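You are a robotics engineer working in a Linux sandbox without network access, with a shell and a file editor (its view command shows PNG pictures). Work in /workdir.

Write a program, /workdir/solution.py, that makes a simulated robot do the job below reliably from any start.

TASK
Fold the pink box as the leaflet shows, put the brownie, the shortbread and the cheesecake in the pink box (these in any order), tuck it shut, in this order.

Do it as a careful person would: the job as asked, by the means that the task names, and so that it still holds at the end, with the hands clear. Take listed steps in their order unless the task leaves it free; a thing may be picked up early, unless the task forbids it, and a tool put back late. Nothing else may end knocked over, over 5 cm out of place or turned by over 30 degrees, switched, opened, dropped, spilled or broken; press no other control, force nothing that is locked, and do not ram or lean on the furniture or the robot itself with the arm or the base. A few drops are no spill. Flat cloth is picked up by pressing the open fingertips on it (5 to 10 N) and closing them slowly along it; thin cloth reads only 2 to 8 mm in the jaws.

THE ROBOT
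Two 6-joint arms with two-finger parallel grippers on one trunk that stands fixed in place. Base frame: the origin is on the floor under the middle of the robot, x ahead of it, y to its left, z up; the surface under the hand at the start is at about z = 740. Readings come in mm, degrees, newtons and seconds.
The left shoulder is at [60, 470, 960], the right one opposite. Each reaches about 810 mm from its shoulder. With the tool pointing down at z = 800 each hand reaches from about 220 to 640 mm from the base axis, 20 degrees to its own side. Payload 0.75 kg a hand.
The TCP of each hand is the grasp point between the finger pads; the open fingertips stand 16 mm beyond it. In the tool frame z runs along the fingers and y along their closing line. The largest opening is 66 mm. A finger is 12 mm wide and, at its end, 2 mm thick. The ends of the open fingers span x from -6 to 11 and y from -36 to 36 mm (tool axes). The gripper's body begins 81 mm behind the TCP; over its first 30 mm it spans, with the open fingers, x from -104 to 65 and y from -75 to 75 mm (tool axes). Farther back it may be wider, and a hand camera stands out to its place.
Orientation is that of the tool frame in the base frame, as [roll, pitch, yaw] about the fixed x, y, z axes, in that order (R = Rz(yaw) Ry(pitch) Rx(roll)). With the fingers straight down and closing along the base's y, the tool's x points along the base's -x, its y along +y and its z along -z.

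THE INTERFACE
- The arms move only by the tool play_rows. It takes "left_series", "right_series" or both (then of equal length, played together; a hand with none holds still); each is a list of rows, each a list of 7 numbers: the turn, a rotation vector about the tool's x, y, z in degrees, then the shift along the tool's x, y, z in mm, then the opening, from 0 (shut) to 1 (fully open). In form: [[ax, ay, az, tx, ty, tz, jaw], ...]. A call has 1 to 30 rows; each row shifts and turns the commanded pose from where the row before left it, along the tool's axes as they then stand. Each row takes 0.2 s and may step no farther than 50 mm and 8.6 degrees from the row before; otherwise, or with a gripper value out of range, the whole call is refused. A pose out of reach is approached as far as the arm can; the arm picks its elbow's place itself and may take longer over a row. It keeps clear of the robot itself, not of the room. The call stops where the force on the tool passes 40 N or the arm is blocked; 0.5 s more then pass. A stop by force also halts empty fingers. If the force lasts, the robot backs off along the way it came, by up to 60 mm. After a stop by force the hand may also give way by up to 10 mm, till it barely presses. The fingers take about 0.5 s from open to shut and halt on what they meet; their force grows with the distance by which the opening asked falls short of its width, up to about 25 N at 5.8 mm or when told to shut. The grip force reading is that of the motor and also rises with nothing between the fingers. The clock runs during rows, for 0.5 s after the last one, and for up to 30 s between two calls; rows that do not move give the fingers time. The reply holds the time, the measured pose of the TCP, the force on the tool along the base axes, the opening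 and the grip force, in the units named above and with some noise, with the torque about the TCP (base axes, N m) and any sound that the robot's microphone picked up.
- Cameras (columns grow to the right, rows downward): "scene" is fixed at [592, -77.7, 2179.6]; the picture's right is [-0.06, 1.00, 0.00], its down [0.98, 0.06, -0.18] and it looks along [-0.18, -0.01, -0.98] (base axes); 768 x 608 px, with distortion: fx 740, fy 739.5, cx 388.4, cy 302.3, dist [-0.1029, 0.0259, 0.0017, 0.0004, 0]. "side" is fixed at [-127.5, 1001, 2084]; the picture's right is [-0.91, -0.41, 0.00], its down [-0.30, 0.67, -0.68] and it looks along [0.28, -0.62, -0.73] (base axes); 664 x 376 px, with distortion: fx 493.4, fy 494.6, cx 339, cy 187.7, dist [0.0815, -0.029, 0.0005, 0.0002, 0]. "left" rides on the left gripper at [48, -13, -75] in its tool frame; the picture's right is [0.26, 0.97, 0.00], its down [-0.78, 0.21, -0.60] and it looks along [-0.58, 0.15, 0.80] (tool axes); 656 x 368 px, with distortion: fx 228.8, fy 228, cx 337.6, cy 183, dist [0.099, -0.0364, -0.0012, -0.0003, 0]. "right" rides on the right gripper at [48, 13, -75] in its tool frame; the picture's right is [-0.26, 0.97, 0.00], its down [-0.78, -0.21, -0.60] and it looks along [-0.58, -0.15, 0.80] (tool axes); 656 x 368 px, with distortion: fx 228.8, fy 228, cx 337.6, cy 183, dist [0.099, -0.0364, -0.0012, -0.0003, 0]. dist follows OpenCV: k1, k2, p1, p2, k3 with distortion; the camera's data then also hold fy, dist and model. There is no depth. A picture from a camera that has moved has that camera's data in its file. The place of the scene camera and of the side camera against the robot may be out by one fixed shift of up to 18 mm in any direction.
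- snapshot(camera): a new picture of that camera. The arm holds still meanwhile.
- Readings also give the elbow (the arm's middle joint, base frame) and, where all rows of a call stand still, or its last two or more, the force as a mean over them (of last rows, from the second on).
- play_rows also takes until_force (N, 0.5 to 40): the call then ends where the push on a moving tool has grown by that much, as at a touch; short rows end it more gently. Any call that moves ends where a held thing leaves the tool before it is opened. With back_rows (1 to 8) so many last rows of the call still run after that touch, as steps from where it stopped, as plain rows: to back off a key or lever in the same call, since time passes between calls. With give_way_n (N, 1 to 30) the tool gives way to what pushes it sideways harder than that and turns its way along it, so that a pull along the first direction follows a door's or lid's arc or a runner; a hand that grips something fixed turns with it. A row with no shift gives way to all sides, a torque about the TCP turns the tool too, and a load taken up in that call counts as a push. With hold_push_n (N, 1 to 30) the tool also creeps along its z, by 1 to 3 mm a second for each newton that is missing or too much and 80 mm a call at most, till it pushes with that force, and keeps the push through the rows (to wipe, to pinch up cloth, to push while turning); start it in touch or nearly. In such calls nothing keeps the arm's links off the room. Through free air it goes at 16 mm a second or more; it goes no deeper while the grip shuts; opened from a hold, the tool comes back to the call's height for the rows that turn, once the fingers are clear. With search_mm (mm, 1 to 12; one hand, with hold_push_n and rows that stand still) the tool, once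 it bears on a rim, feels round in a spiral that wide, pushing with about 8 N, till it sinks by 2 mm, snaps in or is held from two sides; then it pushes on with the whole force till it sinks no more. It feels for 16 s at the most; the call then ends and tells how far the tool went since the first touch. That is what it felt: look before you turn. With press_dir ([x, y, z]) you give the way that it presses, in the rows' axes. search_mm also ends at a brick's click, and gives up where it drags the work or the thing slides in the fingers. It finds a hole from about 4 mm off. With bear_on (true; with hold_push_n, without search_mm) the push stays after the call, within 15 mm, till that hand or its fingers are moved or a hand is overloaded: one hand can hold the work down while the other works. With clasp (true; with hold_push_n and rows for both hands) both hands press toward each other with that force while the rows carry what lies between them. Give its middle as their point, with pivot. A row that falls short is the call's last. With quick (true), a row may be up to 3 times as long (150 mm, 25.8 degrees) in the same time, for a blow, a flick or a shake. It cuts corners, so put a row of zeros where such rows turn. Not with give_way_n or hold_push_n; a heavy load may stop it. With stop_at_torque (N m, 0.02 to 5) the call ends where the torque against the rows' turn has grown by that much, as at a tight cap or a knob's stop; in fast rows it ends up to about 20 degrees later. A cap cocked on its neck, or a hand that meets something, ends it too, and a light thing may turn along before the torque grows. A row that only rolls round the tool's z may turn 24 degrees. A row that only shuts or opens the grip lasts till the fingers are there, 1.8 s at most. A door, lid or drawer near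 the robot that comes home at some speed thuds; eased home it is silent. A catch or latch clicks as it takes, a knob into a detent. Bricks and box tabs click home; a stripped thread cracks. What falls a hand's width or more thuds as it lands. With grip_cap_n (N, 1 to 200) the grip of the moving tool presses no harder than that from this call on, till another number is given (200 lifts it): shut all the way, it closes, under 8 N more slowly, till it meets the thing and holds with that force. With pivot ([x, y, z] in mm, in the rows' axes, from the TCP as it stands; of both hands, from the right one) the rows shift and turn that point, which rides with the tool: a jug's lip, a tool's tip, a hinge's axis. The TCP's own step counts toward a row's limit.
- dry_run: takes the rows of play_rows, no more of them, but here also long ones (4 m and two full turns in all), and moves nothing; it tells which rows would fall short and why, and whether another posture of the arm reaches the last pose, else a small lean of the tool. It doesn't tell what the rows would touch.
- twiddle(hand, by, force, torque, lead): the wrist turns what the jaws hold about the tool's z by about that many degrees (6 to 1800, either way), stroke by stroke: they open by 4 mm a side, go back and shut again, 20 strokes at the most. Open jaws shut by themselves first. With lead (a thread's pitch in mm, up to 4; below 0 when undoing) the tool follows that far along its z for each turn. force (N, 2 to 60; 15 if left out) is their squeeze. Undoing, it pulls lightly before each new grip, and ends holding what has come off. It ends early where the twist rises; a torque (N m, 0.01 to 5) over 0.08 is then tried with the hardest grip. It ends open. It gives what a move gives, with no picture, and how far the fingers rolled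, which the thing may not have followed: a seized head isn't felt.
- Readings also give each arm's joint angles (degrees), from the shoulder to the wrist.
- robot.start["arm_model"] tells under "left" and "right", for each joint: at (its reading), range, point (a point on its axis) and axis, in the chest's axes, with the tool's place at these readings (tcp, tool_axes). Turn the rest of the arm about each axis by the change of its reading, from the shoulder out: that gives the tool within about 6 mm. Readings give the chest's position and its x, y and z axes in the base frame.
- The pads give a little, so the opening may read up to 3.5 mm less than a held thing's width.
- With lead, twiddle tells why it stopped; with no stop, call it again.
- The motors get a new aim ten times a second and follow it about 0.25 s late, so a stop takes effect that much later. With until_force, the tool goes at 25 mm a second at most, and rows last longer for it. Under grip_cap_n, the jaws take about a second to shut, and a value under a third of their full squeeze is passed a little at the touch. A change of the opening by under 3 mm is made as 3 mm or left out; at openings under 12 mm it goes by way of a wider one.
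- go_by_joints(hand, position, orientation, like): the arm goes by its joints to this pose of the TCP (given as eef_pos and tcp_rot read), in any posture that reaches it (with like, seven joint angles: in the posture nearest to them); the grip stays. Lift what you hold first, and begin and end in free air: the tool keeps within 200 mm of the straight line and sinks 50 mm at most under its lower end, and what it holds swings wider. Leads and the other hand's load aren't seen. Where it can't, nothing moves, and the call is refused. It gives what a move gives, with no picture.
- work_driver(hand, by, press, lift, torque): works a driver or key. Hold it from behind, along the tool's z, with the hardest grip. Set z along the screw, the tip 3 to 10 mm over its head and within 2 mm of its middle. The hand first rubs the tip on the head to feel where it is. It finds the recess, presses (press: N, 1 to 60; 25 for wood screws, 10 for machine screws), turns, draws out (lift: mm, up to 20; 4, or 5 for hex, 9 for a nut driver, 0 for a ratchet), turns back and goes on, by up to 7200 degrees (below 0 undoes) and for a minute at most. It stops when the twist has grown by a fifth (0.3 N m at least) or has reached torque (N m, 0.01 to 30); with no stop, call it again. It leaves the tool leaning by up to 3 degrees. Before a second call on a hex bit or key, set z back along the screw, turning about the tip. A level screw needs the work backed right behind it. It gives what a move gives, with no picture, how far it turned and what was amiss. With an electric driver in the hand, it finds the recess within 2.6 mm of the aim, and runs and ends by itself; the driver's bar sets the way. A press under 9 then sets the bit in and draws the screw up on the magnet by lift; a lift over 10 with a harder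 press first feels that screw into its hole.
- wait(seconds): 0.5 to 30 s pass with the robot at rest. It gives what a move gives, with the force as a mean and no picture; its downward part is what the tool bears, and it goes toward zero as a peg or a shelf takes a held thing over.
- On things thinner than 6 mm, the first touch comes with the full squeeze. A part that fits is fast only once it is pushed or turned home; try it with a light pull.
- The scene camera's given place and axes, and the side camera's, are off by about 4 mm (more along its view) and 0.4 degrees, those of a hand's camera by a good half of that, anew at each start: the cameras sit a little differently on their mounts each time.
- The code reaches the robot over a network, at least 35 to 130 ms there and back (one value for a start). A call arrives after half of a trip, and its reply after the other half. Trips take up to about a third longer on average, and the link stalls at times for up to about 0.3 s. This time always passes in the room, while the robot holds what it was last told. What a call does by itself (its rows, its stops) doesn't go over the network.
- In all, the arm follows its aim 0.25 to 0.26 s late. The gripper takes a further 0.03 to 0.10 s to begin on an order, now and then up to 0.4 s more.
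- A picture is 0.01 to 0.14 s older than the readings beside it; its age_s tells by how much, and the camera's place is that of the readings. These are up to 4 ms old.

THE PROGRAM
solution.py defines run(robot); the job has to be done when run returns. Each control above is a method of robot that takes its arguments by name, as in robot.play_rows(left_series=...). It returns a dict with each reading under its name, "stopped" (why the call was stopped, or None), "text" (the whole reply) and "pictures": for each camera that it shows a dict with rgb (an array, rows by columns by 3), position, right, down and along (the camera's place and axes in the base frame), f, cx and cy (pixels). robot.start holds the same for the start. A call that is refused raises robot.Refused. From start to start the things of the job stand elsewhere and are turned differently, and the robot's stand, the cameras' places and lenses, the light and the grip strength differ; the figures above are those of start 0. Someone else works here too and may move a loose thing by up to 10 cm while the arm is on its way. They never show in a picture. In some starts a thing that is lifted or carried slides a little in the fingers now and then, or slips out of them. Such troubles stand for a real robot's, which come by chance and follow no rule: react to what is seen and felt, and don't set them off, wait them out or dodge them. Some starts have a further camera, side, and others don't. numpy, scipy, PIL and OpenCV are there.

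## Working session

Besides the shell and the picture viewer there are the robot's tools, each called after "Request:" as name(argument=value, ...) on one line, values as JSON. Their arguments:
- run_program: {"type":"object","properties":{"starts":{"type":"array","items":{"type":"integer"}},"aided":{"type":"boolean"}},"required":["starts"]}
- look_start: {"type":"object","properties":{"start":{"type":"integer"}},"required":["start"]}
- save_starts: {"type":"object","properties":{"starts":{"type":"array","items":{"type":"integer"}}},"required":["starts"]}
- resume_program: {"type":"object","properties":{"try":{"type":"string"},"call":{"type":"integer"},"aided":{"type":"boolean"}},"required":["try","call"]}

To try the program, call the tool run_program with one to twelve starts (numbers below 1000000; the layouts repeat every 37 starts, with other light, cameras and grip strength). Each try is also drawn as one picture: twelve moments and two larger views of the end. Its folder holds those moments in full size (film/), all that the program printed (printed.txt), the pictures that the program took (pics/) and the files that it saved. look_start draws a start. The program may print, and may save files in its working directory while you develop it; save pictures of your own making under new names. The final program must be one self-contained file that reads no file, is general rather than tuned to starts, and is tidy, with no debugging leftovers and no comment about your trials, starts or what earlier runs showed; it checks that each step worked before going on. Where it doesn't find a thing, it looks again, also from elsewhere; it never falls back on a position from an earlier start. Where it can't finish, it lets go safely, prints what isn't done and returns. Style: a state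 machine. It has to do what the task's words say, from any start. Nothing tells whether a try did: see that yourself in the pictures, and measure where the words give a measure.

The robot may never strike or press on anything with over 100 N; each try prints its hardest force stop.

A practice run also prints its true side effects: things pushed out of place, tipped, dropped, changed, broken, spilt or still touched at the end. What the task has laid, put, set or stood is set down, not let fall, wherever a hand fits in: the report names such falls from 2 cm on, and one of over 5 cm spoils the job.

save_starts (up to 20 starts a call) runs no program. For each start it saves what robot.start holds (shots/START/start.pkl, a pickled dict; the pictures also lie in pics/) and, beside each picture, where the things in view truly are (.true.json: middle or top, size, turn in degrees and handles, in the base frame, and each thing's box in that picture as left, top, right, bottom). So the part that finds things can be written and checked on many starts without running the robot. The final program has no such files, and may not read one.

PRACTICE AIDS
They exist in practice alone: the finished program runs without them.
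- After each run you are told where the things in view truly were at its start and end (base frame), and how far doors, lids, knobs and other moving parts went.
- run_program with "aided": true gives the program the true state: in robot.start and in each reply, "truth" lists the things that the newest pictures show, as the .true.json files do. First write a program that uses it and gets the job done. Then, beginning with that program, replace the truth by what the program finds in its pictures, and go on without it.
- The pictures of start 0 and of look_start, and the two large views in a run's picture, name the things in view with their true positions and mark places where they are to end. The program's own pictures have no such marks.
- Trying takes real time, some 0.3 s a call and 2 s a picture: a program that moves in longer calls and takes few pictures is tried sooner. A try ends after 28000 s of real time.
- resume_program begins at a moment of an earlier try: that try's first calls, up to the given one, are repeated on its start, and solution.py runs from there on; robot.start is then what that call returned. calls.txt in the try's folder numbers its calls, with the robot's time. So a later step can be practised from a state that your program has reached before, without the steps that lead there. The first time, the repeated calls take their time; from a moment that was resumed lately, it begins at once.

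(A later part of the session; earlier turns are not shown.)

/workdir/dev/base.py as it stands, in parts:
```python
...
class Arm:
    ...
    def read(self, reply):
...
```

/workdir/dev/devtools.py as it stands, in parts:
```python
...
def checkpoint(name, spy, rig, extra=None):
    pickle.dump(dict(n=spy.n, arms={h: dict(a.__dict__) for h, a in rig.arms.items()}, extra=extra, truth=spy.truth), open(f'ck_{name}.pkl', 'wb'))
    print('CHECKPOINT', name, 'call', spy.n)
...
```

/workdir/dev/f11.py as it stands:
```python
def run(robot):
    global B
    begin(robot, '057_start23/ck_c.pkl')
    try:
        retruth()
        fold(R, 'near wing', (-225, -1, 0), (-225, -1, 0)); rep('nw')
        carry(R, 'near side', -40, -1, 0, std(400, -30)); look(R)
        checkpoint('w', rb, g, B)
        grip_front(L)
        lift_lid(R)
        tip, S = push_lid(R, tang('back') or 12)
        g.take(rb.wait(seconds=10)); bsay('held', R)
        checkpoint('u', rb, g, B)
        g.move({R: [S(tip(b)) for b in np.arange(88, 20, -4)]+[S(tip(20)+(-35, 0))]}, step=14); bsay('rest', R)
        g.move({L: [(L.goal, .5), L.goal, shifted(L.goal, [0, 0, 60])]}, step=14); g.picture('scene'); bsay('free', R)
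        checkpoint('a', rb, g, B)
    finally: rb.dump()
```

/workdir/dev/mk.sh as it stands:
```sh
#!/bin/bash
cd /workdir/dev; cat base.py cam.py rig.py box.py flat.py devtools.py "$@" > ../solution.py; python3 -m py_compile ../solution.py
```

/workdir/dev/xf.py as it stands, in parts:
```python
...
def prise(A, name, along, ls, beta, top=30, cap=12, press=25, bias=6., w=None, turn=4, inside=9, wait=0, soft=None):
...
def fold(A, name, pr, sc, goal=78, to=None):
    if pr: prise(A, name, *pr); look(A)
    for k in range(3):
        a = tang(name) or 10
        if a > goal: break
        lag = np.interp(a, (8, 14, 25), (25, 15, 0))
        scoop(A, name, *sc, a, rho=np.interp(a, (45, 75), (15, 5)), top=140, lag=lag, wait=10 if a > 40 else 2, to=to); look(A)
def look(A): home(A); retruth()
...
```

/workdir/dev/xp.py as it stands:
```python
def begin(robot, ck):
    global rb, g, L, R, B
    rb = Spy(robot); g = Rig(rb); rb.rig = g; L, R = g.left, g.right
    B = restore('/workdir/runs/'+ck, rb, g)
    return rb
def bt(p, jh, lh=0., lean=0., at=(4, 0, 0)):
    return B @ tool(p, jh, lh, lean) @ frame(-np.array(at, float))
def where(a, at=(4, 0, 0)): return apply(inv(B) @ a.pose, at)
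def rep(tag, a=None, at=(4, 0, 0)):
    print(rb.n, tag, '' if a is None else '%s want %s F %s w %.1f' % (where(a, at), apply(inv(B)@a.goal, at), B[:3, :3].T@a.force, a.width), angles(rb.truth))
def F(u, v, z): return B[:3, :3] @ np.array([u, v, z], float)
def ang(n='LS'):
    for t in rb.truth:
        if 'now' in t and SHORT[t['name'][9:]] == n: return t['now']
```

Request:
resume_program(try="057_start23", call=352, aided=true)

```text
start 23: the program crashed; ended at 1004 s after 23 calls; force stops 0; side effects: treat box right dust is still touched; picture: runs/058_start23/film.png
truly, at the start (base frame, mm): pink box middle [396.0, -62.0, 741.0], turned 178.0 degrees; brownie middle [436.0, 206.0, 751.0], turned -148.0 degrees; pink box inside top [396.0, -64.0, 743.0], turned 178.0 degrees; shortbread middle [308.0, 267.0, 749.0], turned -5.0 degrees; cheesecake middle [529.0, 270.0, 751.0], turned 179.0 degrees; pink box right side middle [279.0, -57.0, 741.0], turned to 0.0 degrees (shut 90.0, open 0.0); pink box front wall middle [401.0, 60.0, 741.0], turned to -0.0 degrees (shut 90.0, open 0.0); pink box back wall middle [391.0, -184.0, 741.0], turned to -0.0 degrees (shut 90.0, open 0.0); pink box right front ear middle [284.0, 65.0, 741.0], turned to -0.0 degrees (shut 90.0, open 0.0); pink box right back ear middle [274.0, -179.0, 741.0], turned to 0.0 degrees (shut 90.0, open 0.0); pink box wall top middle [402.0, 89.0, 741.0], turned to -0.0 degrees (shut 90.0, open 0.0); pink box left side middle [513.0, -67.0, 741.0], turned to 0.0 degrees (shut 90.0, open 0.0); pink box inner wall middle [404.0, 117.0, 741.0], turned to 0.0 degrees (shut 90.0, open 0.0); pink box left front ear middle [518.0, 55.0, 741.0], turned to -0.0 degrees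 (shut 90.0, open 0.0); pink box left back ear middle [508.0, -189.0, 741.0], turned to 0.0 degrees (shut 90.0, open 0.0); pink box lid middle [386.0, -301.0, 741.0], turned to 0.0 degrees (shut 90.0, open 0.0)
truly, at the end (base frame, mm): pink box middle [485.0, 15.0, 746.0], turned -177.0 degrees; brownie middle [436.0, 206.0, 751.0], turned -148.0 degrees; pink box inside top [486.0, 13.0, 747.0], turned -177.0 degrees; shortbread middle [308.0, 267.0, 749.0], turned -5.0 degrees; cheesecake middle [529.0, 270.0, 751.0], turned 179.0 degrees; pink box right lid wing middle [395.0, -232.0, 763.0], turned to 38.7 degrees (shut 90.0, open 0.0); pink box lid middle [497.0, -224.0, 746.0], turned to -0.0 degrees (shut 90.0, open 0.0); pink box right back ear middle [428.0, -86.0, 775.0], turned to 79.1 degrees (shut 90.0, open 0.0); pink box back wall middle [491.0, -107.0, 746.0], turned to -0.0 degrees (shut 90.0, open 0.0); pink box lid flap middle [503.0, -318.0, 766.0], turned to 82.5 degrees (shut 90.0, open 0.0); pink box left lid wing middle [589.0, -223.0, 761.0], turned to 79.1 degrees (shut 90.0, open 0.0); pink box left back ear middle [558.0, -87.0, 769.0], turned to 64.3 degrees (shut 90.0, open 0.0); pink box right side middle [395.0, 11.0, 776.0], turned to 88.7 degrees (shut 90.0, open 0.0); pink box wall top middle [483.0, 109.0, 797.0], turned to 80.2 degrees (shut 90.0, open 0.0); pink box front wall middle [482.0, 112.0, 771.0], turned to 89.5 degrees (shut 90.0, open 0.0); pink box inner wall middle [482.0, 105.0, 773.0], turned to 98.8 degrees (shut 90.0, open 0.0)
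truly, parts that move: pink box right side turns from 90 (shut) to 0 (open) degrees: 0 at the start, 0 to 88.7 on the way, 88.7 at the end; pink box front wall turns from 90 (shut) to 0 (open) degrees: -0 at the start, -0 to 89.5 on the way, 89.5 at the end; pink box back wall turns from 90 (shut) to 0 (open) degrees: -0 at the start, -0.1 to 0.7 on the way, -0 at the end; pink box right front ear turns from 90 (shut) to 0 (open) degrees: -0 at the start, -0 to -0 on the way, -0 at the end; pink box right back ear turns from 90 (shut) to 0 (open) degrees: 0 at the start, 0 to 79.1 on the way, 79.1 at the end; pink box wall top turns from 90 (shut) to 0 (open) degrees: -0 at the start, -0 to 80.3 on the way, 80.2 at the end; pink box left side turns from 90 (shut) to 0 (open) degrees: 0 at the start, 0 to 88.7 on the way, 88.7 at the end; pink box inner wall turns from 90 (shut) to 0 (open) degrees: 0 at the start, 0 to 98.8 on the way, 98.8 at the end
22: w 43.4 (80.3, 27.1) F [-2.  8. 18.]; 30: w 41.0 (80.3, 34.4) F [-2. 11. 17.]; near wing prise w 44.3 41.0 7.6 ang 34.4 F [-2.1 11.  16.7]
359 prised  FW=90 WT=80 IW=99 RS=89 lb=64 rb=79 FL=83 LW=79 RW=12 | [459, 11, 742] y-179 t0
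in w 44.0 a 12.2; shut w 6.7 a 30.8;    !! 366 ['stopped in row 8 (right hand): the held thing left the tool; the commanded pose is now the measured one']
top w 0.0 a 12.8; held w 0.0 a 12.8; 369 rest  FW=90 WT=80 IW=99 RS=89 lb=64 rb=79 FL=82 LW=79 RW=13 | [480, 13, 742] y-177 t0
in w 44.2 a 12.8; shut w 7.4 a 38.7; Traceback (most recent call last):
  File "<frozen runpy>", line 203, in _run_module_as_main
  File "<frozen runpy>", line 88, in _run_code
  File "solution.py", line 747, in run
    fold(R, 'near wing', (-225, -1, 0), (-225, -1, 0)); rep('nw')
    ~~~~^^^^^^^^^^^^^^^^^^^^^^^^^^^^^^^^^^^^^^^^^^^^^^
  File "solution.py", line 654, in fold
    scoop(A, name, *sc, a, rho=np.interp(a, (45, 75), (15, 5)), top=140, lag=lag, wait=10 if a > 40 else 2, to=to); look(A)
    ~~~~~^^^^^^^^^^^^^^^^^^^^^^^^^^^^^^^^^^^^^^^^^^^^^^^^^^^^^^^^^^^^^^^^^^^^^^^^^^^^^^^^^^^^^^^^^^^^^^^^^^^^^^^^^
  File "solution.py", line 609, in scoop
    scoop_(*a, **k)
    ~~~~~~^^^^^^^^^
  File "solution.py", line 629, in scoop_
    g.move({A: [G(a) for a in np.arange(phi, top, 5)]+[G(top)]}, step=10); say('top'); mv[0] = 1
    ~~~~~~^^^^^^^^^^^^^^^^^^^^^^^^^^^^^^^^^^^^^^^^^^^^^^^^^^^^^^^^^^^^^^^
  File "solution.py", line 297, in move
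    plans[arm] = self.aims(arm, path + path[-1:] * rest)
                 ~~~~~~~~~^^^^^^^^^^^^^^^^^^^^^^^^^^^^^^
  File "solution.py", line 242, in aims
    raise Trouble('the %s arm cannot reach %s' % (arm.name, np.round(T[:3, 3])))
<run_path>.Trouble: the right arm cannot reach [ 423. -211.  773.]
```

```bash
cd /workdir; cat dev/flat.py dev/devtools.py dev/mock.py dev/e3.py dev/coll.py dev/opt.py
```

```text
TABLE = 740.
HALF = [(203.3, 0), (203.3, 32.5), (206.3, 34.5), (206.3, 66), (203.3, 68), (203.3, 86), (154.4, 88.5), (147.7, 88.5), (147.7, 92), (96.6, 92), (96.6, 94.5), (152.5, 94.5), (152.5, 131), (133, 141), (93.2, 141), (93.2, 142.7), (-93.2, 142.7), (-93.2, 141), (-132, 141), (-152, 131), (-152, 94.5), (-96.6, 94.5), (-96.6, 92), (-147.7, 92), (-147.7, 87.2), (-155, 87.2), (-156, 95), (-162, 105), (-178, 118), (-202, 130.5), (-308, 130.5), (-325, 87.2), (-331, 87.2), (-331, 83), (-374.5, 70.5)]
OUT = np.array(HALF + [(u, -v) for u, v in HALF[:0:-1]])
SLOTS = [np.array([(88, s*33), (91.8, s*33), (91.8, s*68), (88, s*68)])[::-s] for s in (1, -1)]
def samples(polys, ds=3):
    P = []; N = []
    for poly in polys:
        for a, b in zip(poly, np.roll(poly, -1, 0)):
            L = np.linalg.norm(b-a)
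            if L < 6: continue
            t = (b-a)/L
            for s in np.linspace(2, L-2, max(2, int(L/ds))): P.append(a+t*s); N.append([t[1], -t[0]])
    return np.array(P), np.array(N)
def flat_fit(cam, T, radii=(30, 20, 12, 6, 4, 3, 3), dbg=None):
    f = cv2.GaussianBlur(cam['rgb'].astype(np.float32), (0, 0), 0.7)+2; bg = f[..., 2]/f[..., 1]; rg = f[..., 0]/f[..., 1]
    blue = f[..., 2]; H, W = blue.shape
    pink = ((bg > 0.85) & (rg > 1.13) & (blue > 50)).astype(np.float32)
    wood = ((bg < 0.72) & (rg > 1.2) & (f[..., 0] > 45)).astype(np.float32)
    P2, N2 = samples([OUT]+SLOTS); app = apply
    for rad in radii:
        c = inv(T)[:3, 3]
        z = np.where(((c[:2]-P2)*N2).sum(1) > 0, 0.3, 2.9)
        P = np.c_[P2, z]; N = np.c_[N2, 0*z]; Tn = np.c_[-N2[:, 1], N2[:, 0], 0*z]
        Pc = app(T, P); uv = project(cam, Pc)
        t = project(cam, app(T, P+Tn*.5))-uv; n = np.c_[t[:, 1], -t[:, 0]]; n /= np.linalg.norm(n, axis=1)[:, None]+1e-9
        n *= np.sign(((project(cam, app(T, P+N*.5))-uv)*n).sum(1))[:, None]
        ok = (Pc[:, 2] > 20) & (np.hypot(Pc[:, 0], Pc[:, 1]) < 1.6*Pc[:, 2]) & (uv[:, 0] > 4) & (uv[:, 0] < W-5) & (uv[:, 1] > 4) & (uv[:, 1] < H-5)
        P, uv, n = P[ok], uv[ok], n[ok]
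        if len(P) < 20: return T, 0, 9, None
        s = np.arange(-rad-3, rad+3.1, .5)
        G = (uv[:, None]+s[None, :, None]*n[:, None]).astype(np.float32)
        smp = lambda im: cv2.remap(im, G[..., 0], G[..., 1], cv2.INTER_LINEAR, borderMode=cv2.BORDER_CONSTANT)
        pk, wd, bl = smp(pink), smp(wood), smp(blue)
        sc = (bl[:, 5:-7]-bl[:, 7:-5])*(pk[:, :-12] > .5)*((wd[:, 12:] > .5) | (wd[:, 9:-3] > .5))
        sc = sc*(1-0.3*np.abs(s[6:-6])/rad)
        k = sc.argmax(1); i = np.arange(len(k)); good = (sc[i, k] > 8) & (k > 0) & (k < sc.shape[1]-1)
        gr = bl[:, 5:-7]-bl[:, 7:-5]; kk = np.clip(k, 1, sc.shape[1]-2)
        a, b, c = gr[i, kk-1], gr[i, kk], gr[i, kk+1]
        off = s[6:-6][k]+.5*np.clip(.5*(a-c)/np.minimum(a-2*b+c, -1e-3), -1, 1)
        P, n, tgt = P[good], n[good], (uv+off[:, None]*n)[good]
        if len(P) < 20: return T, 0, 9, None
        for it in range(4):
            res = lambda T: ((project(cam, app(T, P))-tgt)*n).sum(1)
            r0 = res(T)
            J = np.stack([(res(twist(e*.01)@T)-r0)/.01 for e in np.eye(6)], 1)
            w = 1/(1+(r0/max(.6, rad/4))**2)
            Hs = J.T@(J*w[:, None])
            T = twist(np.linalg.solve(Hs+np.diag([.02]*3+[.05]*3)*(rad*rad/4), -J.T@(w*r0)))@T
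    r0 = res(T)
    return T, int((abs(r0) < 1).sum()), float(np.median(abs(r0))), Hs
def calibrate(rig, views, B0):
    """views: (arm, q, box->camera, information)"""
    arms = list(rig.arms.values())
    prior = np.r_[np.tile(np.r_[1, .6, .6, 2, 2, 2.5, 2, 2, 2, .3, .3, .3], 2), 30, 30, 1., 5]
    W = [np.linalg.cholesky(inv(inv(H+1e-6*np.eye(6))*.7**2+np.diag([.4]*3+[.08]*3)**2)).T for _, _, _, H in views]
    def box(x): return frame(B0[:3, 3]+x[24:27], Rz(x[27])@B0[:3, :3])
    def errs(x):
        out = []
        for arm, q, T, _ in views:
            y = x[12*arms.index(arm):][:12]
            out.append(untwist(inv(arm.fk(q+y[:6])@arm.given_mount@twist(y[6:]))@box(x)@inv(T)))
        return out
    x = least_squares(lambda x: np.r_[np.concatenate([w@e for w, e in zip(W, errs(x*prior))]), x], np.zeros(28), loss='soft_l1', f_scale=2).x*prior
    for i, arm in enumerate(arms):
        q = arm.ik(arm.goal)-arm.offset
        arm.offset = x[12*i:12*i+6]; arm.mount = arm.given_mount@twist(x[12*i+6:12*i+12]); arm.goal = arm.fk(q+arm.offset)
        print(arm.name, 'offset', arm.offset.round(2).tolist(), 'mount', x[12*i+6:12*i+12].round(2).tolist())
    return box(x)


import pickle, os, time, sys
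np.set_printoptions(precision=1, suppress=True, linewidth=220)
SHORT = {'back wall': 'BW', 'front wall': 'FW', 'wall top': 'WT', 'inner wall': 'IW', 'left side': 'LS', 'right side': 'RS', 'left back ear': 'lb', 'left front ear': 'lf', 'right back ear': 'rb', 'right front ear': 'rf', 'lid': 'LID', 'lid flap': 'FL', 'left lid wing': 'LW', 'right lid wing': 'RW'}
class Spy:
    """Counts calls, keeps the newest truth, logs pictures."""
    def __init__(s, robot):
        s._r = robot; s.start = robot.start; s.Refused = robot.Refused; s.n = 0; s.truth = robot.start.get('truth'); s.log = []; s.rig = None; s.dyn = []
    def __getattr__(s, name):
        f = getattr(s._r, name)
        def call(**kw):
            r = f(**kw); s.n += 1
            if r.get('truth'): s.truth = r['truth']
            extra = [l for l in r['text'].split('\n') if l and not l.startswith(('time_s', 'left_', 'right_', 'chest', 'left joints allow', 'right joints allow', 'taken', 'stops so far'))]
            if extra: print('   !!', s.n, [e[:200] for e in extra])
            if name == 'snapshot' and s.rig is not None:
                s.log.append(dict(n=s.n, cam=kw['camera'], pic=r['pictures'][kw['camera']], truth=s.truth, arms={h: dict(q=a.q.copy(), pose=a.pose, mount=a.mount, offset=a.offset.copy(), width=a.width) for h, a in s.rig.arms.items()}))
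            if s.rig is not None and name != 'snapshot':
                s.dyn.append(dict(n=s.n, t=r['time_s'], truth=s.truth, arms={h: dict(aim=a.aim, goal=a.goal, lead=a.lead, bias=a.bias, push=a.push, offset=a.offset, pos=r[h+'_eef_pos'], rot=r[h+'_tcp_rot'], F=r[h+'_force'], M=r[h+'_ft_torque'], w=r[h+'_grip_width']) for h, a in s.rig.arms.items()}))
            return r
        return call
    def dump(s): pickle.dump(s.log, open('log.pkl', 'wb')); pickle.dump(s.dyn, open('dyn.pkl', 'wb'))
def true_box(truth):
    T = {t['name']: t for t in truth}
    P = np.array([T[n][k] for n in ('pink box back wall', 'pink box front wall') for k in ('pivot',) if n in T] + [T['pink box']['centre']])[:, :2]
    a = T['pink box']['yaw']-90
    if len(P) == 3: a = (a + a + wrap(heading(P[1]-P[0])-a))/2
    return frame([*T['pink box']['centre'][:2], 740], Rz(a))
def angles(truth):
    if not truth: return ''
    A = {SHORT[t['name'][9:]]: t['now'] for t in truth if 'now' in t}
    return ' '.join('%s=%.0f' % (k, A[k]) for k in SHORT.values() if k in A and abs(A[k]) > .5) + ' | ' + ' '.join('%s y%d t%s' % ([int(v) for v in t['centre']], t['yaw'], t['tilt']) for t in truth if t['name'] == 'pink box')
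def checkpoint(name, spy, rig, extra=None):
    pickle.dump(dict(n=spy.n, arms={h: dict(a.__dict__) for h, a in rig.arms.items()}, extra=extra, truth=spy.truth), open(f'ck_{name}.pkl', 'wb'))
    print('CHECKPOINT', name, 'call', spy.n)
def restore(path, spy, rig):
    d = pickle.load(open(path, 'rb')); spy.n = d['n']
    for h, a in rig.arms.items(): a.__dict__.update(d['arms'][h])
    return d['extra']
"""Kinematic stand-in: runs solution.py with arms that follow exactly, to catch unreachable poses and slips of the pen."""
import sys,pickle,runpy,io,contextlib,os,re
import numpy as np
from scipy.spatial.transform import Rotation as Ro
src=open('/workdir/solution.py').read(); ck=re.findall(r"begin\(robot, '([^']*)'",src)
S=re.findall(r'start(\d+)',ck[-1])[0]; st=pickle.load(open(f'/workdir/shots/{S}/start.pkl','rb'))
import json
truth=pickle.load(open('/workdir/runs/'+ck[-1],'rb')).get('truth') or json.load(open(f'/workdir/shots/{S}/pics/000_scene.true.json'))['things']
class M:
    Refused=RuntimeError
    def __init__(s):
        s.T={}; s.w={}; s.t=0
        d=pickle.load(open('/workdir/runs/'+ck[-1],'rb'))
        for h in ('left','right'):
            T=d['arms'][h]['aim'].copy(); T[:3,3]-=16*T[:3,2]; s.T[h]=T; s.w[h]=d['arms'][h]['jaw']*66
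        s.start=dict(st); s.start.update(s.rd())
    def rd(s):
        r=dict(stopped=None,text='',time_s=s.t,truth=truth,pictures=st['pictures'])
        for h in s.T: r.update({h+'_eef_pos':s.T[h][:3,3].tolist(),h+'_tcp_rot':Ro.from_matrix(s.T[h][:3,:3]).as_euler('xyz',degrees=True).tolist(),h+'_grip_width':s.w[h],h+'_force':[0,0,0],h+'_ft_torque':[0,0,0],h+'_joint angles':[0]*7,h+'_gripper_force':0})
        return r
    def play_rows(s,**k):
        for h in s.T:
            for r in k.get(h+'_series',[]):
                D=np.eye(4); D[:3,:3]=Ro.from_rotvec(np.radians(r[:3])).as_matrix(); D[:3,3]=r[3:6]; s.T[h]=s.T[h]@D; s.w[h]=66*r[6]
        return s.rd()
    def snapshot(s,camera): return s.rd()
    def wait(s,seconds): return s.rd()
os.chdir('/tmp'); f=io.StringIO()
try:
    with contextlib.redirect_stdout(f): runpy.run_path('/workdir/solution.py')['run'](M())
    print('mock ok')
finally:
    out=f.getvalue().split('\n'); print('\n'.join(l for l in out if '-v' in sys.argv or 'reach' in l or l.startswith('#')))
def run(robot):
    robot = Spy(robot); g = Rig(robot); robot.rig = g; L, R = g.left, g.right
    B = true_box(robot.truth); c = B[:3, 3]
    views = []
    for arm, other in ((R, L), (L, R)):
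        g.move({other: [(tool([330, 330*-other.side, 960], 0), 1.)]})
        out = heading(c-arm.shoulder)
        for yaw, lh, lean, r, z in ((-70, 180, 10, 0, 130), (0, 180, 30, 0, 150), (70, 180, 10, 0, 130), (70, 0, 25, 40, 60), (0, 0, 25, 20, 70), (-70, 0, 25, 40, 60), (-20, 90, 25, -30, 70), (20, -90, 25, -30, 70)):
            T = tool(c+Rz(out)@[r-30, 0, z], out+yaw, out+lh, lean)
            while arm.room(T) < 4: T = shifted(T, Rz(out)@[-10, 0, 0])
            g.travel({arm: [T]})
            e0 = (arm.goal-arm.pose)[:3, 3]; eq = arm.ik(arm.goal)-arm.q
            pic = g.picture(arm.name)
            Tc, n, m, H = flat_fit(pic, inv(arm.pose@arm.mount)@B)
            print(n, round(m, 2), end='; ')
            if n > 100 and m < .3: views.append((arm, arm.q, Tc, H))
        g.move({arm: [shifted(arm.goal, [0, 0, 80])]})
    B = calibrate(g, views, B); print(B[:3, 3], heading(B[:, 0]))
    g.travel({L: [(tool([330, 250, 900], 0), 0.)], R: [(tool([330, -250, 900], 0), 0.)]})
    checkpoint('cal', robot, g, B)
    robot.dump()
from scipy.spatial import cKDTree
def _box(x, y, z, d=7):
    ax = [np.linspace(a, b, max(2, int((b-a)/d)+2)) for a, b in (x, y, z)]
    G = np.stack(np.meshgrid(*ax, indexing='ij'), -1); m = np.zeros(G.shape[:3], bool)
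    m[[0, -1]] = m[:, [0, -1]] = m[:, :, [0, -1]] = True
    return G[m]
BODY = np.vstack([_box((-30, 35), (-80, 80), (-118, -90)), _box((35, 65), (-30, 30), (-115, -84)), _box((-104, -30), (-25, 25), (-150, -100)), _box((-35, 35), (-35, 35), (-250, -116), 10)])
def _finger():
    P = []
    for z in np.arange(0, 89, 5.):
        f = lambda *v: np.interp(z, (0, 45, 65, 88), v)
        P.append(_box((f(-2, -20, -28, -20), f(10.3, 21, 26, 20)), (f(0, 4, 2, 0), f(2, 24, 28, 25)), (-z, -z)))
    return np.unique(np.vstack(P), axis=0)
FING = _finger()
def fingers(jaw): F = FING+[0, 33*jaw, 0]; return np.vstack([F, F*[1, -1, 1]])
def cloud(T, jaw): return apply(T, np.vstack([BODY, fingers(jaw)]))
def _pp():
    out = {}
    for n, p in PANELS.items():
        lo, hi = p.outline.min(0), p.outline.max(0)
        G = np.stack(np.meshgrid(*[np.linspace(a, b, int((b-a)/6)+2) for a, b in zip(lo, hi)]), -1).reshape(-1, 2)
        G = G[[cv2.pointPolygonTest(p.outline.astype(np.float32), tuple(map(float, q)), True) > -.5 for q in G]]
        out[n] = np.c_[G, np.full(len(G), 1.5)]
    return out
PP = _pp()
def box_cloud(B, ang, skip=()):
    P = unfolded(ang); C = np.vstack([apply(B@P[n], PP[n]) for n in PP if n not in skip]+[[[0, 0, 2000.]]])
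    return C[C[:, 2] > 746]
def gap(A, Bc): return cKDTree(A).query(Bc, distance_upper_bound=60)[0].min().clip(0, 60)
def platform(C): return np.hypot(np.maximum(C[:, 0]-180, 0), np.maximum(C[:, 2]-832, 0)).min()
def leaflet(C, x0=578): return (x0+(C[:, 2]-740)*.6-C[:, 0]).min()*.85
for f in ('base','box','coll'): exec(open(f'/workdir/dev/{f}.py').read())
L,R=Arm('left'),Arm('right')
# signed distance to the gripper as boxes (tool frame, origin at the fingertips)
BOXES=[((-30,35),(-80,80),(-118,-90)),((35,65),(-30,30),(-115,-84)),((-104,-30),(-25,25),(-150,-100)),((-35,35),(-35,35),(-250,-116))]
def sd_box(P,b):
    b=np.array(b,float); q=abs(P-b.mean(1))-(b[:,1]-b[:,0])/2
    return norm(np.maximum(q,0),axis=1)+np.minimum(q.max(1),0)
def sd_body(T,P):
    P=apply(inv(T),P); return np.min([sd_box(P,b) for b in BOXES],0)
def sd_fing(T,jaw,P):
    P=apply(inv(T),P); z=-P[:,2]; f=lambda *v: np.interp(z,(0,45,65,88),v); y=abs(P[:,1])-33*jaw
    q=np.stack([np.maximum(f(-2,-20,-28,-20)-P[:,0],P[:,0]-f(10.3,21,26,20)),np.maximum(f(0,4,2,0)-y,y-f(2,24,28,25)),np.maximum(-z,z-90)],1)
    return norm(np.maximum(q,0),axis=1)+np.minimum(q.max(1),0)
def sd(T,jaw,P): return np.minimum(sd_body(T,P),sd_fing(T,jaw,P))
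BODYS=np.vstack([_box(*b,16) for b in BOXES]); FS=FING[::5]
def small(T,jaw): F=FS+[0,33*jaw,0]; return apply(T,np.vstack([BODYS,F,F*[1,-1,1]]))
def boxpts(B,ang,skip=()):
    P=unfolded(ang); C=np.vstack([apply(B@P[n],PP[n][::2]) for n in PP if n not in skip]+[[[0,0,2000.]]]); return C[C[:,2]>747]
def plat(C): return sd_box(C,((-200,180),(-700,700),(600,832))).min()
def minimize(f,lo,hi,N=900,seed=0,restarts=3):
    rng=np.random.default_rng(seed); lo,hi=np.array(lo,float),np.array(hi,float); out=[]
    for r in range(restarts):
        bx,bs=None,1e18
        for i in range(N//restarts):
            t=i/(N/restarts)
            x=(rng.uniform(lo,hi) if t<.25 else np.clip(bx+(hi-lo)*rng.normal(size=len(lo))*(rng.random(len(lo))<.6)*.2*(1.08-t),lo,hi)).round()
            s,m=f(x)
            if s<bs: bs,bx,bm=s,x,m
        out.append((bs,bx,bm))
    return min(out,key=lambda o:o[0])
def pen(m,want=25): return sum(max(0,want-v)**2 for v in m.values())
def show(m): return {k:int(v) for k,v in m.items() if v<25}
def holder(B,H,u,v,yaw,lean,z=3):
    hl=round(heading((apply(B,[u,v,0])-H.shoulder)@B[:3,:3])+yaw); return B@hand([u,v,z],hl,lean),hl
def both(B,H,TH,F,steps,skipF=(),hjaw=1.):
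    """steps: (pose, jaw, angles)"""
    m={'roomH':min(H.room(TH),H.room(shifted(TH,[0,0,50])))*3,'roomF':min(F.room(T) for T,_,_ in steps)*3}
    if min(m.values())<0: return m
    CH=small(TH,hjaw); m['Htab']=apply(TH,BODYS)[:,2].min()-740; m['Hplat']=plat(CH); m['edge']=apply(TH,[[10,33*hjaw,0],[10,-33*hjaw,0]])[:,0].min()-305
    for T,j,A in steps:
        C=small(T,j); P=boxpts(B,A); P2=boxpts(B,A,skipF)
        for k,v in (('hh',sd(TH,hjaw,C).min()),('plat',plat(C)),('leaf',leaflet(C)+8),('Hbox',sd(TH,hjaw,P).min()+8),('Fbox',min(sd_body(T,P).min(),sd_fing(T,j,P2).min()+5)+8),('Ftab',apply(T,BODYS)[:,2].min()-740)): m[k]=min(m.get(k,99),v)
    return m
```

```bash
cd /workdir; cat runs/058_start23/printed.txt | cut -c1-400; ls runs/058_start23 runs/058_start23/pics runs/058_start23/film
```

```text
22: w 43.4 (80.3, 27.1) F [-2.  8. 18.]; 30: w 41.0 (80.3, 34.4) F [-2. 11. 17.]; near wing prise w 44.3 41.0 7.6 ang 34.4 F [-2.1 11.  16.7]
359 prised  FW=90 WT=80 IW=99 RS=89 lb=64 rb=79 FL=83 LW=79 RW=12 | [459, 11, 742] y-179 t0
in w 44.0 a 12.2; shut w 6.7 a 30.8;    !! 366 ['stopped in row 8 (right hand): the held thing left the tool; the commanded pose is now the measured one']
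top w 0.0 a 12.8; held w 0.0 a 12.8; 369 rest  FW=90 WT=80 IW=99 RS=89 lb=64 rb=79 FL=82 LW=79 RW=13 | [480, 13, 742] y-177 t0
in w 44.2 a 12.8; shut w 7.4 a 38.7; Traceback (most recent call last):
  File "<frozen runpy>", line 203, in _run_module_as_main
  File "<frozen runpy>", line 88, in _run_code
  File "solution.py", line 747, in run
    fold(R, 'near wing', (-225, -1, 0), (-225, -1, 0)); rep('nw')
    ~~~~^^^^^^^^^^^^^^^^^^^^^^^^^^^^^^^^^^^^^^^^^^^^^^
  File "solution.py", line 654, in fold
    scoop(A, name, *sc, a, rho=np.interp(a, (45, 75), (15, 5)), top=140, lag=lag, wait=10 if a > 40 else 2, to=to); look(A)
    ~~~~~^^^^^^^^^^^^^^^^^^^^^^^^^^^^^^^^^^^^^^^^^^^^^^^^^^^^^^^^^^^^^^^^^^^^^^^^^^^^^^^^^^^^^^^^^^^^^^^^^^^^^^^^^
  File "solution.py", line 609, in scoop
    scoop_(*a, **k)
    ~~~~~~^^^^^^^^^
  File "solution.py", line 629, in scoop_
    g.move({A: [G(a) for a in np.arange(phi, top, 5)]+[G(top)]}, step=10); say('top'); mv[0] = 1
    ~~~~~~^^^^^^^^^^^^^^^^^^^^^^^^^^^^^^^^^^^^^^^^^^^^^^^^^^^^^^^^^^^^^^^
  File "solution.py", line 297, in move
    plans[arm] = self.aims(arm, path + path[-1:] * rest)
                 ~~~~~~~~~^^^^^^^^^^^^^^^^^^^^^^^^^^^^^^
  File "solution.py", line 242, in aims
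    raise Trouble('the %s arm cannot reach %s' % (arm.name, np.round(T[:3, 3])))
<run_path>.Trouble: the right arm cannot reach [ 423. -211.  773.]
runs/058_start23:
calls.txt
dyn.pkl
film
film.png
log.pkl
pics
printed.txt
solution.py

runs/058_start23/film:
00_928s.png
01_928s.png
02_944s.png
03_944s.png
04_945s.png
05_945s.png
06_966s.png
07_966s.png
08_992s.png
09_992s.png
10_1004s.png
11_1004s.png

runs/058_start23/pics:
424_scene.json
424_scene.png
425_scene.json
425_scene.png
433_scene.json
433_scene.png
443_scene.json
443_scene.png
```

View /workdir/runs/058_start23/film.png

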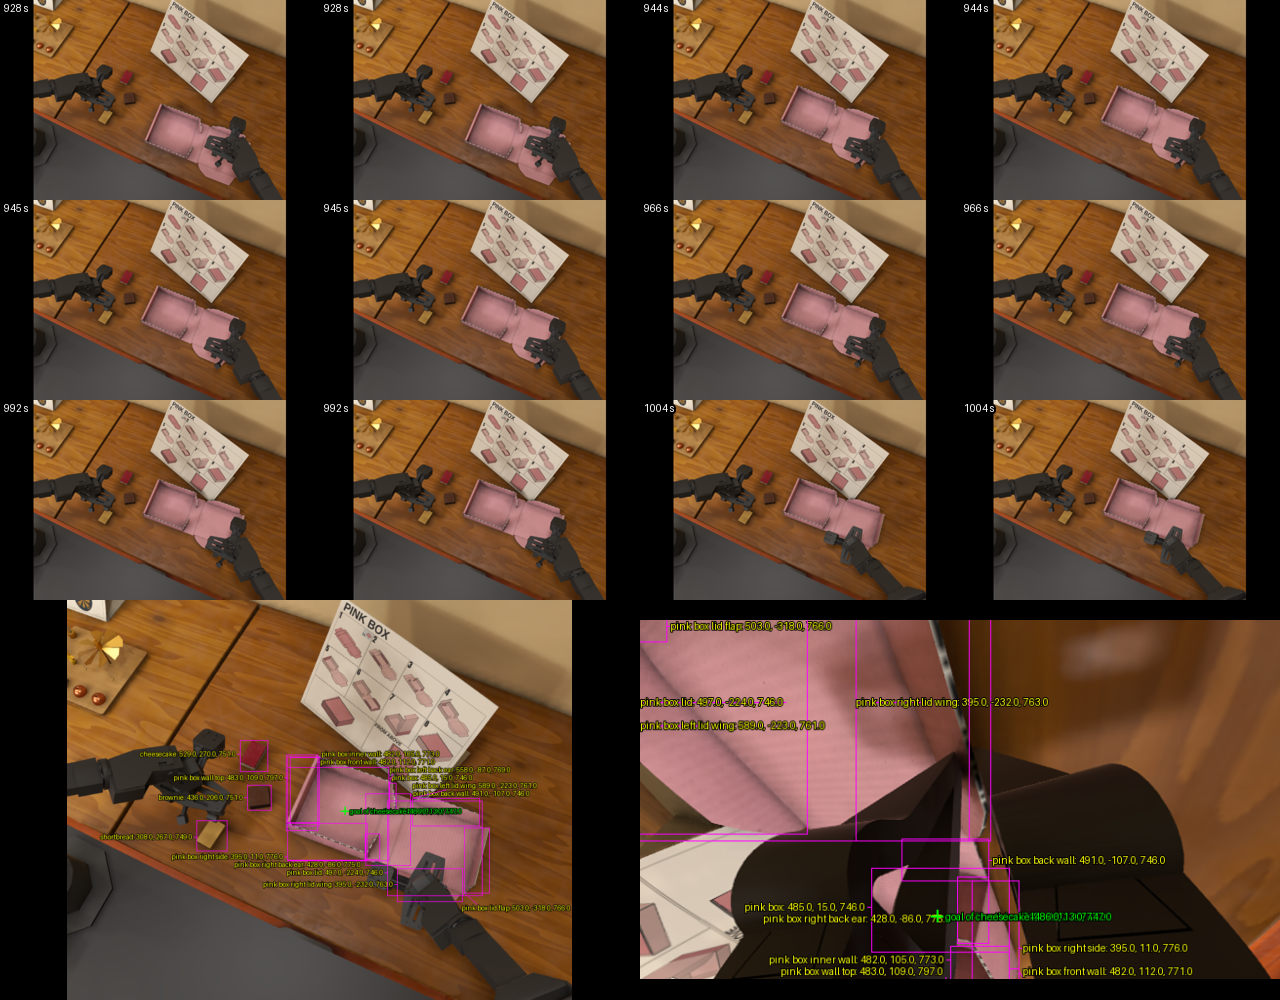

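```bash
cd /workdir; python3 - <<'E'
s=open('dev/f11.py').read()
s=s.replace("fold(R, 'near wing', (-225, -1, 0), (-225, -1, 0)); rep('nw')","prise(R, 'near wing', -235, -1, 0, top=44, wait=6); look(R); rep('pr'); checkpoint('n', rb, g, B)\n        fold(R, 'near wing', None, (-235, -1, 0)); rep('nw')")
open('dev/f11.py','w').write(s)
E
dev/mk.sh xp.py xf.py f11.py; python3 dev/mock.py
```

```text
mock ok
```

Request:
resume_program(try="057_start23", call=352, aided=true)

```text
start 23: the program ran to its end; ended at 1108 s after 54 calls; force stops 0; side effects: treat box flap is still touched; picture: runs/059_start23/film.png
truly, at the start (base frame, mm): pink box middle [396.0, -62.0, 741.0], turned 178.0 degrees; brownie middle [436.0, 206.0, 751.0], turned -148.0 degrees; pink box inside top [396.0, -64.0, 743.0], turned 178.0 degrees; shortbread middle [308.0, 267.0, 749.0], turned -5.0 degrees; cheesecake middle [529.0, 270.0, 751.0], turned 179.0 degrees; pink box right side middle [279.0, -57.0, 741.0], turned to 0.0 degrees (shut 90.0, open 0.0); pink box front wall middle [401.0, 60.0, 741.0], turned to -0.0 degrees (shut 90.0, open 0.0); pink box back wall middle [391.0, -184.0, 741.0], turned to -0.0 degrees (shut 90.0, open 0.0); pink box right front ear middle [284.0, 65.0, 741.0], turned to -0.0 degrees (shut 90.0, open 0.0); pink box right back ear middle [274.0, -179.0, 741.0], turned to 0.0 degrees (shut 90.0, open 0.0); pink box wall top middle [402.0, 89.0, 741.0], turned to -0.0 degrees (shut 90.0, open 0.0); pink box left side middle [513.0, -67.0, 741.0], turned to 0.0 degrees (shut 90.0, open 0.0); pink box inner wall middle [404.0, 117.0, 741.0], turned to 0.0 degrees (shut 90.0, open 0.0); pink box left front ear middle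 [518.0, 55.0, 741.0], turned to -0.0 degrees (shut 90.0, open 0.0); pink box left back ear middle [508.0, -189.0, 741.0], turned to 0.0 degrees (shut 90.0, open 0.0); pink box lid middle [386.0, -301.0, 741.0], turned to 0.0 degrees (shut 90.0, open 0.0)
truly, at the end (base frame, mm): pink box middle [398.0, -26.0, 742.0], turned -179.0 degrees; brownie middle [436.0, 206.0, 751.0], turned -148.0 degrees; pink box inside top [398.0, -27.0, 744.0], turned -179.0 degrees; shortbread middle [308.0, 267.0, 749.0], turned -5.0 degrees; cheesecake middle [529.0, 270.0, 751.0], turned 179.0 degrees; pink box wall top middle [398.0, 68.0, 793.0], turned to 75.7 degrees (shut 90.0, open 0.0); pink box lid flap middle [402.0, -360.0, 784.0], turned to 68.1 degrees (shut 90.0, open 0.0); pink box inner wall middle [398.0, 64.0, 769.0], turned to 103.3 degrees (shut 90.0, open 0.0); pink box front wall middle [398.0, 71.0, 767.0], turned to 89.6 degrees (shut 90.0, open 0.0); pink box left front ear middle [460.0, 69.0, 768.0], turned to 89.6 degrees (shut 90.0, open 0.0); pink box right front ear middle [335.0, 67.0, 768.0], turned to 89.6 degrees (shut 90.0, open 0.0); pink box lid middle [401.0, -264.0, 752.0], turned to 8.0 degrees (shut 90.0, open 0.0); pink box right lid wing middle [311.0, -266.0, 773.0], turned to 83.1 degrees (shut 90.0, open 0.0); pink box left lid wing middle [492.0, -264.0, 772.0], turned to 79.0 degrees (shut 90.0, open 0.0); pink box left side middle [491.0, -25.0, 768.0], turned to 88.7 degrees (shut 90.0, open 0.0); pink box right side middle [306.0, -26.0, 768.0], turned to 88.8 degrees (shut 90.0, open 0.0)
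truly, parts that move: pink box right side turns from 90 (shut) to 0 (open) degrees: 0 at the start, 0 to 88.8 on the way, 88.8 at the end; pink box front wall turns from 90 (shut) to 0 (open) degrees: -0 at the start, -0 to 90.5 on the way, 89.6 at the end; pink box back wall turns from 90 (shut) to 0 (open) degrees: -0 at the start, -1.3 to 0.1 on the way, -1.3 at the end; pink box right front ear turns from 90 (shut) to 0 (open) degrees: -0 at the start, -0 to 89.6 on the way, 89.6 at the end; pink box right back ear turns from 90 (shut) to 0 (open) degrees: 0 at the start, 0 to 79.1 on the way, 79 at the end; pink box wall top turns from 90 (shut) to 0 (open) degrees: -0 at the start, -0 to 80.3 on the way, 75.7 at the end; pink box left side turns from 90 (shut) to 0 (open) degrees: 0 at the start, 0 to 88.7 on the way, 88.7 at the end; pink box inner wall turns from 90 (shut) to 0 (open) degrees: 0 at the start, 0 to 103.4 on the way, 103.3 at the end
20: w 43.4 (80.3, 25.1) F [-2.  9. 18.]; 28: w 41.4 (80.3, 32.5) F [-1. 11. 17.]; 36: w 40.3 (80.3, 40.1) F [-3. 10. 17.]; 44: w 40.2 (80.3, 47.7) F [-3. 12. 19.]; near wing prise w 44.2 40.0 10.0 ang 48.1 F [-2.7 11.1 16.2]
362 prised  FW=90 WT=80 IW=99 RS=89 lb=64 rb=79 FL=83 LW=79 RW=24 | [460, 8, 742] y-179 t0
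364 pr  FW=90 WT=80 IW=99 RS=89 lb=64 rb=79 FL=83 LW=79 RW=24 | [460, 8, 742] y-179 t0
CHECKPOINT n call 364
in w 43.8 a 24.4; shut w 6.2 a 53.2; top w 1.9 a 138.8; held w 1.9 a 139.2; 371 rest  FW=90 WT=80 IW=99 RS=89 lb=64 rb=79 FL=83 LW=79 RW=77 | [460, 9, 742] y-179 t0
in w 43.8 a 77.4; shut w 1.8 a 84.5; top w 1.9 a 139.2; held w 1.9 a 139.7; 380 rest  FW=90 WT=80 IW=99 RS=89 lb=64 rb=79 FL=82 LW=79 RW=83 | [459, 9, 742] y-179 t0
382 nw  FW=90 WT=80 IW=99 RS=89 lb=64 rb=79 FL=82 LW=79 RW=83 | [459, 9, 742] y-179 t0
carried w 1.8 CHECKPOINT w call 390
grip [-334.1   22.6] w 1.9 F [-1. -1.  4.] [0.0, 0.0, 83.1, 83.1, 79.1, 79.0, 64.3]  [398, -25, 741] y-180 t0;
lifted [-258.8  175.9] w 1.8 F [-4.  7. -1.] [0.0, 37.7, 76.0, 83.1, 79.1, 79.0, 64.5]  [399, -27, 747] y-179 t3;
rest [-313.   151.7] w 32.8 F [-1.  0. -4.] [0.0, 13.8, 77.7, 83.1, 79.1, 79.0, 65.0]  [398, -26, 742] y-179 t0;
under [-289.9   44.6] w 65.8 F [-1. -4. -3.] [-0.5, 13.8, 77.7, 83.1, 79.1, 79.0, 0.0]  [398, -26, 742] y-179 t0;
up [-203.1  195.7] w 65.9 F [-1.  1. -5.] [0.0, 54.7, 77.7, 83.1, 79.1, 79.0, 65.1]  [398, -26, 744] y-179 t1;
up [-73.7 239.8] w 65.8 F [-4.  5. -2.] [-1.3, 16.1, 0.0, 83.1, 79.1, 79.0, 65.2]  [398, -26, 742] y-179 t0;
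held [-72.3 240.3] w 65.8 F [-2.  3. -1.] [-1.3, 16.1, 0.0, 83.1, 79.1, 79.0, 65.1]  [398, -26, 742] y-179 t0;
CHECKPOINT u call 402
rest [-315.1   91.6] w 65.8 F [ 1. -0.  1.] [0.0, 8.0, 68.2, 83.1, 79.0, 79.0, 65.1]  [398, -26, 742] y-179 t0;
free [-315.2   91.2] w 65.8 F [ 0. -1.  1.] [0.0, 8.0, 68.1, 83.1, 79.0, 79.0, 65.1]  [398, -26, 742] y-179 t0;
CHECKPOINT a call 406
```

```bash
cd /workdir; cat runs/059_start23/printed.txt | cut -c1-400
```

```text
20: w 43.4 (80.3, 25.1) F [-2.  9. 18.]; 28: w 41.4 (80.3, 32.5) F [-1. 11. 17.]; 36: w 40.3 (80.3, 40.1) F [-3. 10. 17.]; 44: w 40.2 (80.3, 47.7) F [-3. 12. 19.]; near wing prise w 44.2 40.0 10.0 ang 48.1 F [-2.7 11.1 16.2]
362 prised  FW=90 WT=80 IW=99 RS=89 lb=64 rb=79 FL=83 LW=79 RW=24 | [460, 8, 742] y-179 t0
364 pr  FW=90 WT=80 IW=99 RS=89 lb=64 rb=79 FL=83 LW=79 RW=24 | [460, 8, 742] y-179 t0
CHECKPOINT n call 364
in w 43.8 a 24.4; shut w 6.2 a 53.2; top w 1.9 a 138.8; held w 1.9 a 139.2; 371 rest  FW=90 WT=80 IW=99 RS=89 lb=64 rb=79 FL=83 LW=79 RW=77 | [460, 9, 742] y-179 t0
in w 43.8 a 77.4; shut w 1.8 a 84.5; top w 1.9 a 139.2; held w 1.9 a 139.7; 380 rest  FW=90 WT=80 IW=99 RS=89 lb=64 rb=79 FL=82 LW=79 RW=83 | [459, 9, 742] y-179 t0
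382 nw  FW=90 WT=80 IW=99 RS=89 lb=64 rb=79 FL=82 LW=79 RW=83 | [459, 9, 742] y-179 t0
carried w 1.8 CHECKPOINT w call 390
grip [-334.1   22.6] w 1.9 F [-1. -1.  4.] [0.0, 0.0, 83.1, 83.1, 79.1, 79.0, 64.3]  [398, -25, 741] y-180 t0;
lifted [-258.8  175.9] w 1.8 F [-4.  7. -1.] [0.0, 37.7, 76.0, 83.1, 79.1, 79.0, 64.5]  [399, -27, 747] y-179 t3;
rest [-313.   151.7] w 32.8 F [-1.  0. -4.] [0.0, 13.8, 77.7, 83.1, 79.1, 79.0, 65.0]  [398, -26, 742] y-179 t0;
under [-289.9   44.6] w 65.8 F [-1. -4. -3.] [-0.5, 13.8, 77.7, 83.1, 79.1, 79.0, 0.0]  [398, -26, 742] y-179 t0;
up [-203.1  195.7] w 65.9 F [-1.  1. -5.] [0.0, 54.7, 77.7, 83.1, 79.1, 79.0, 65.1]  [398, -26, 744] y-179 t1;
up [-73.7 239.8] w 65.8 F [-4.  5. -2.] [-1.3, 16.1, 0.0, 83.1, 79.1, 79.0, 65.2]  [398, -26, 742] y-179 t0;
held [-72.3 240.3] w 65.8 F [-2.  3. -1.] [-1.3, 16.1, 0.0, 83.1, 79.1, 79.0, 65.1]  [398, -26, 742] y-179 t0;
CHECKPOINT u call 402
rest [-315.1   91.6] w 65.8 F [ 1. -0.  1.] [0.0, 8.0, 68.2, 83.1, 79.0, 79.0, 65.1]  [398, -26, 742] y-179 t0;
free [-315.2   91.2] w 65.8 F [ 0. -1.  1.] [0.0, 8.0, 68.1, 83.1, 79.0, 79.0, 65.1]  [398, -26, 742] y-179 t0;
CHECKPOINT a call 406
```

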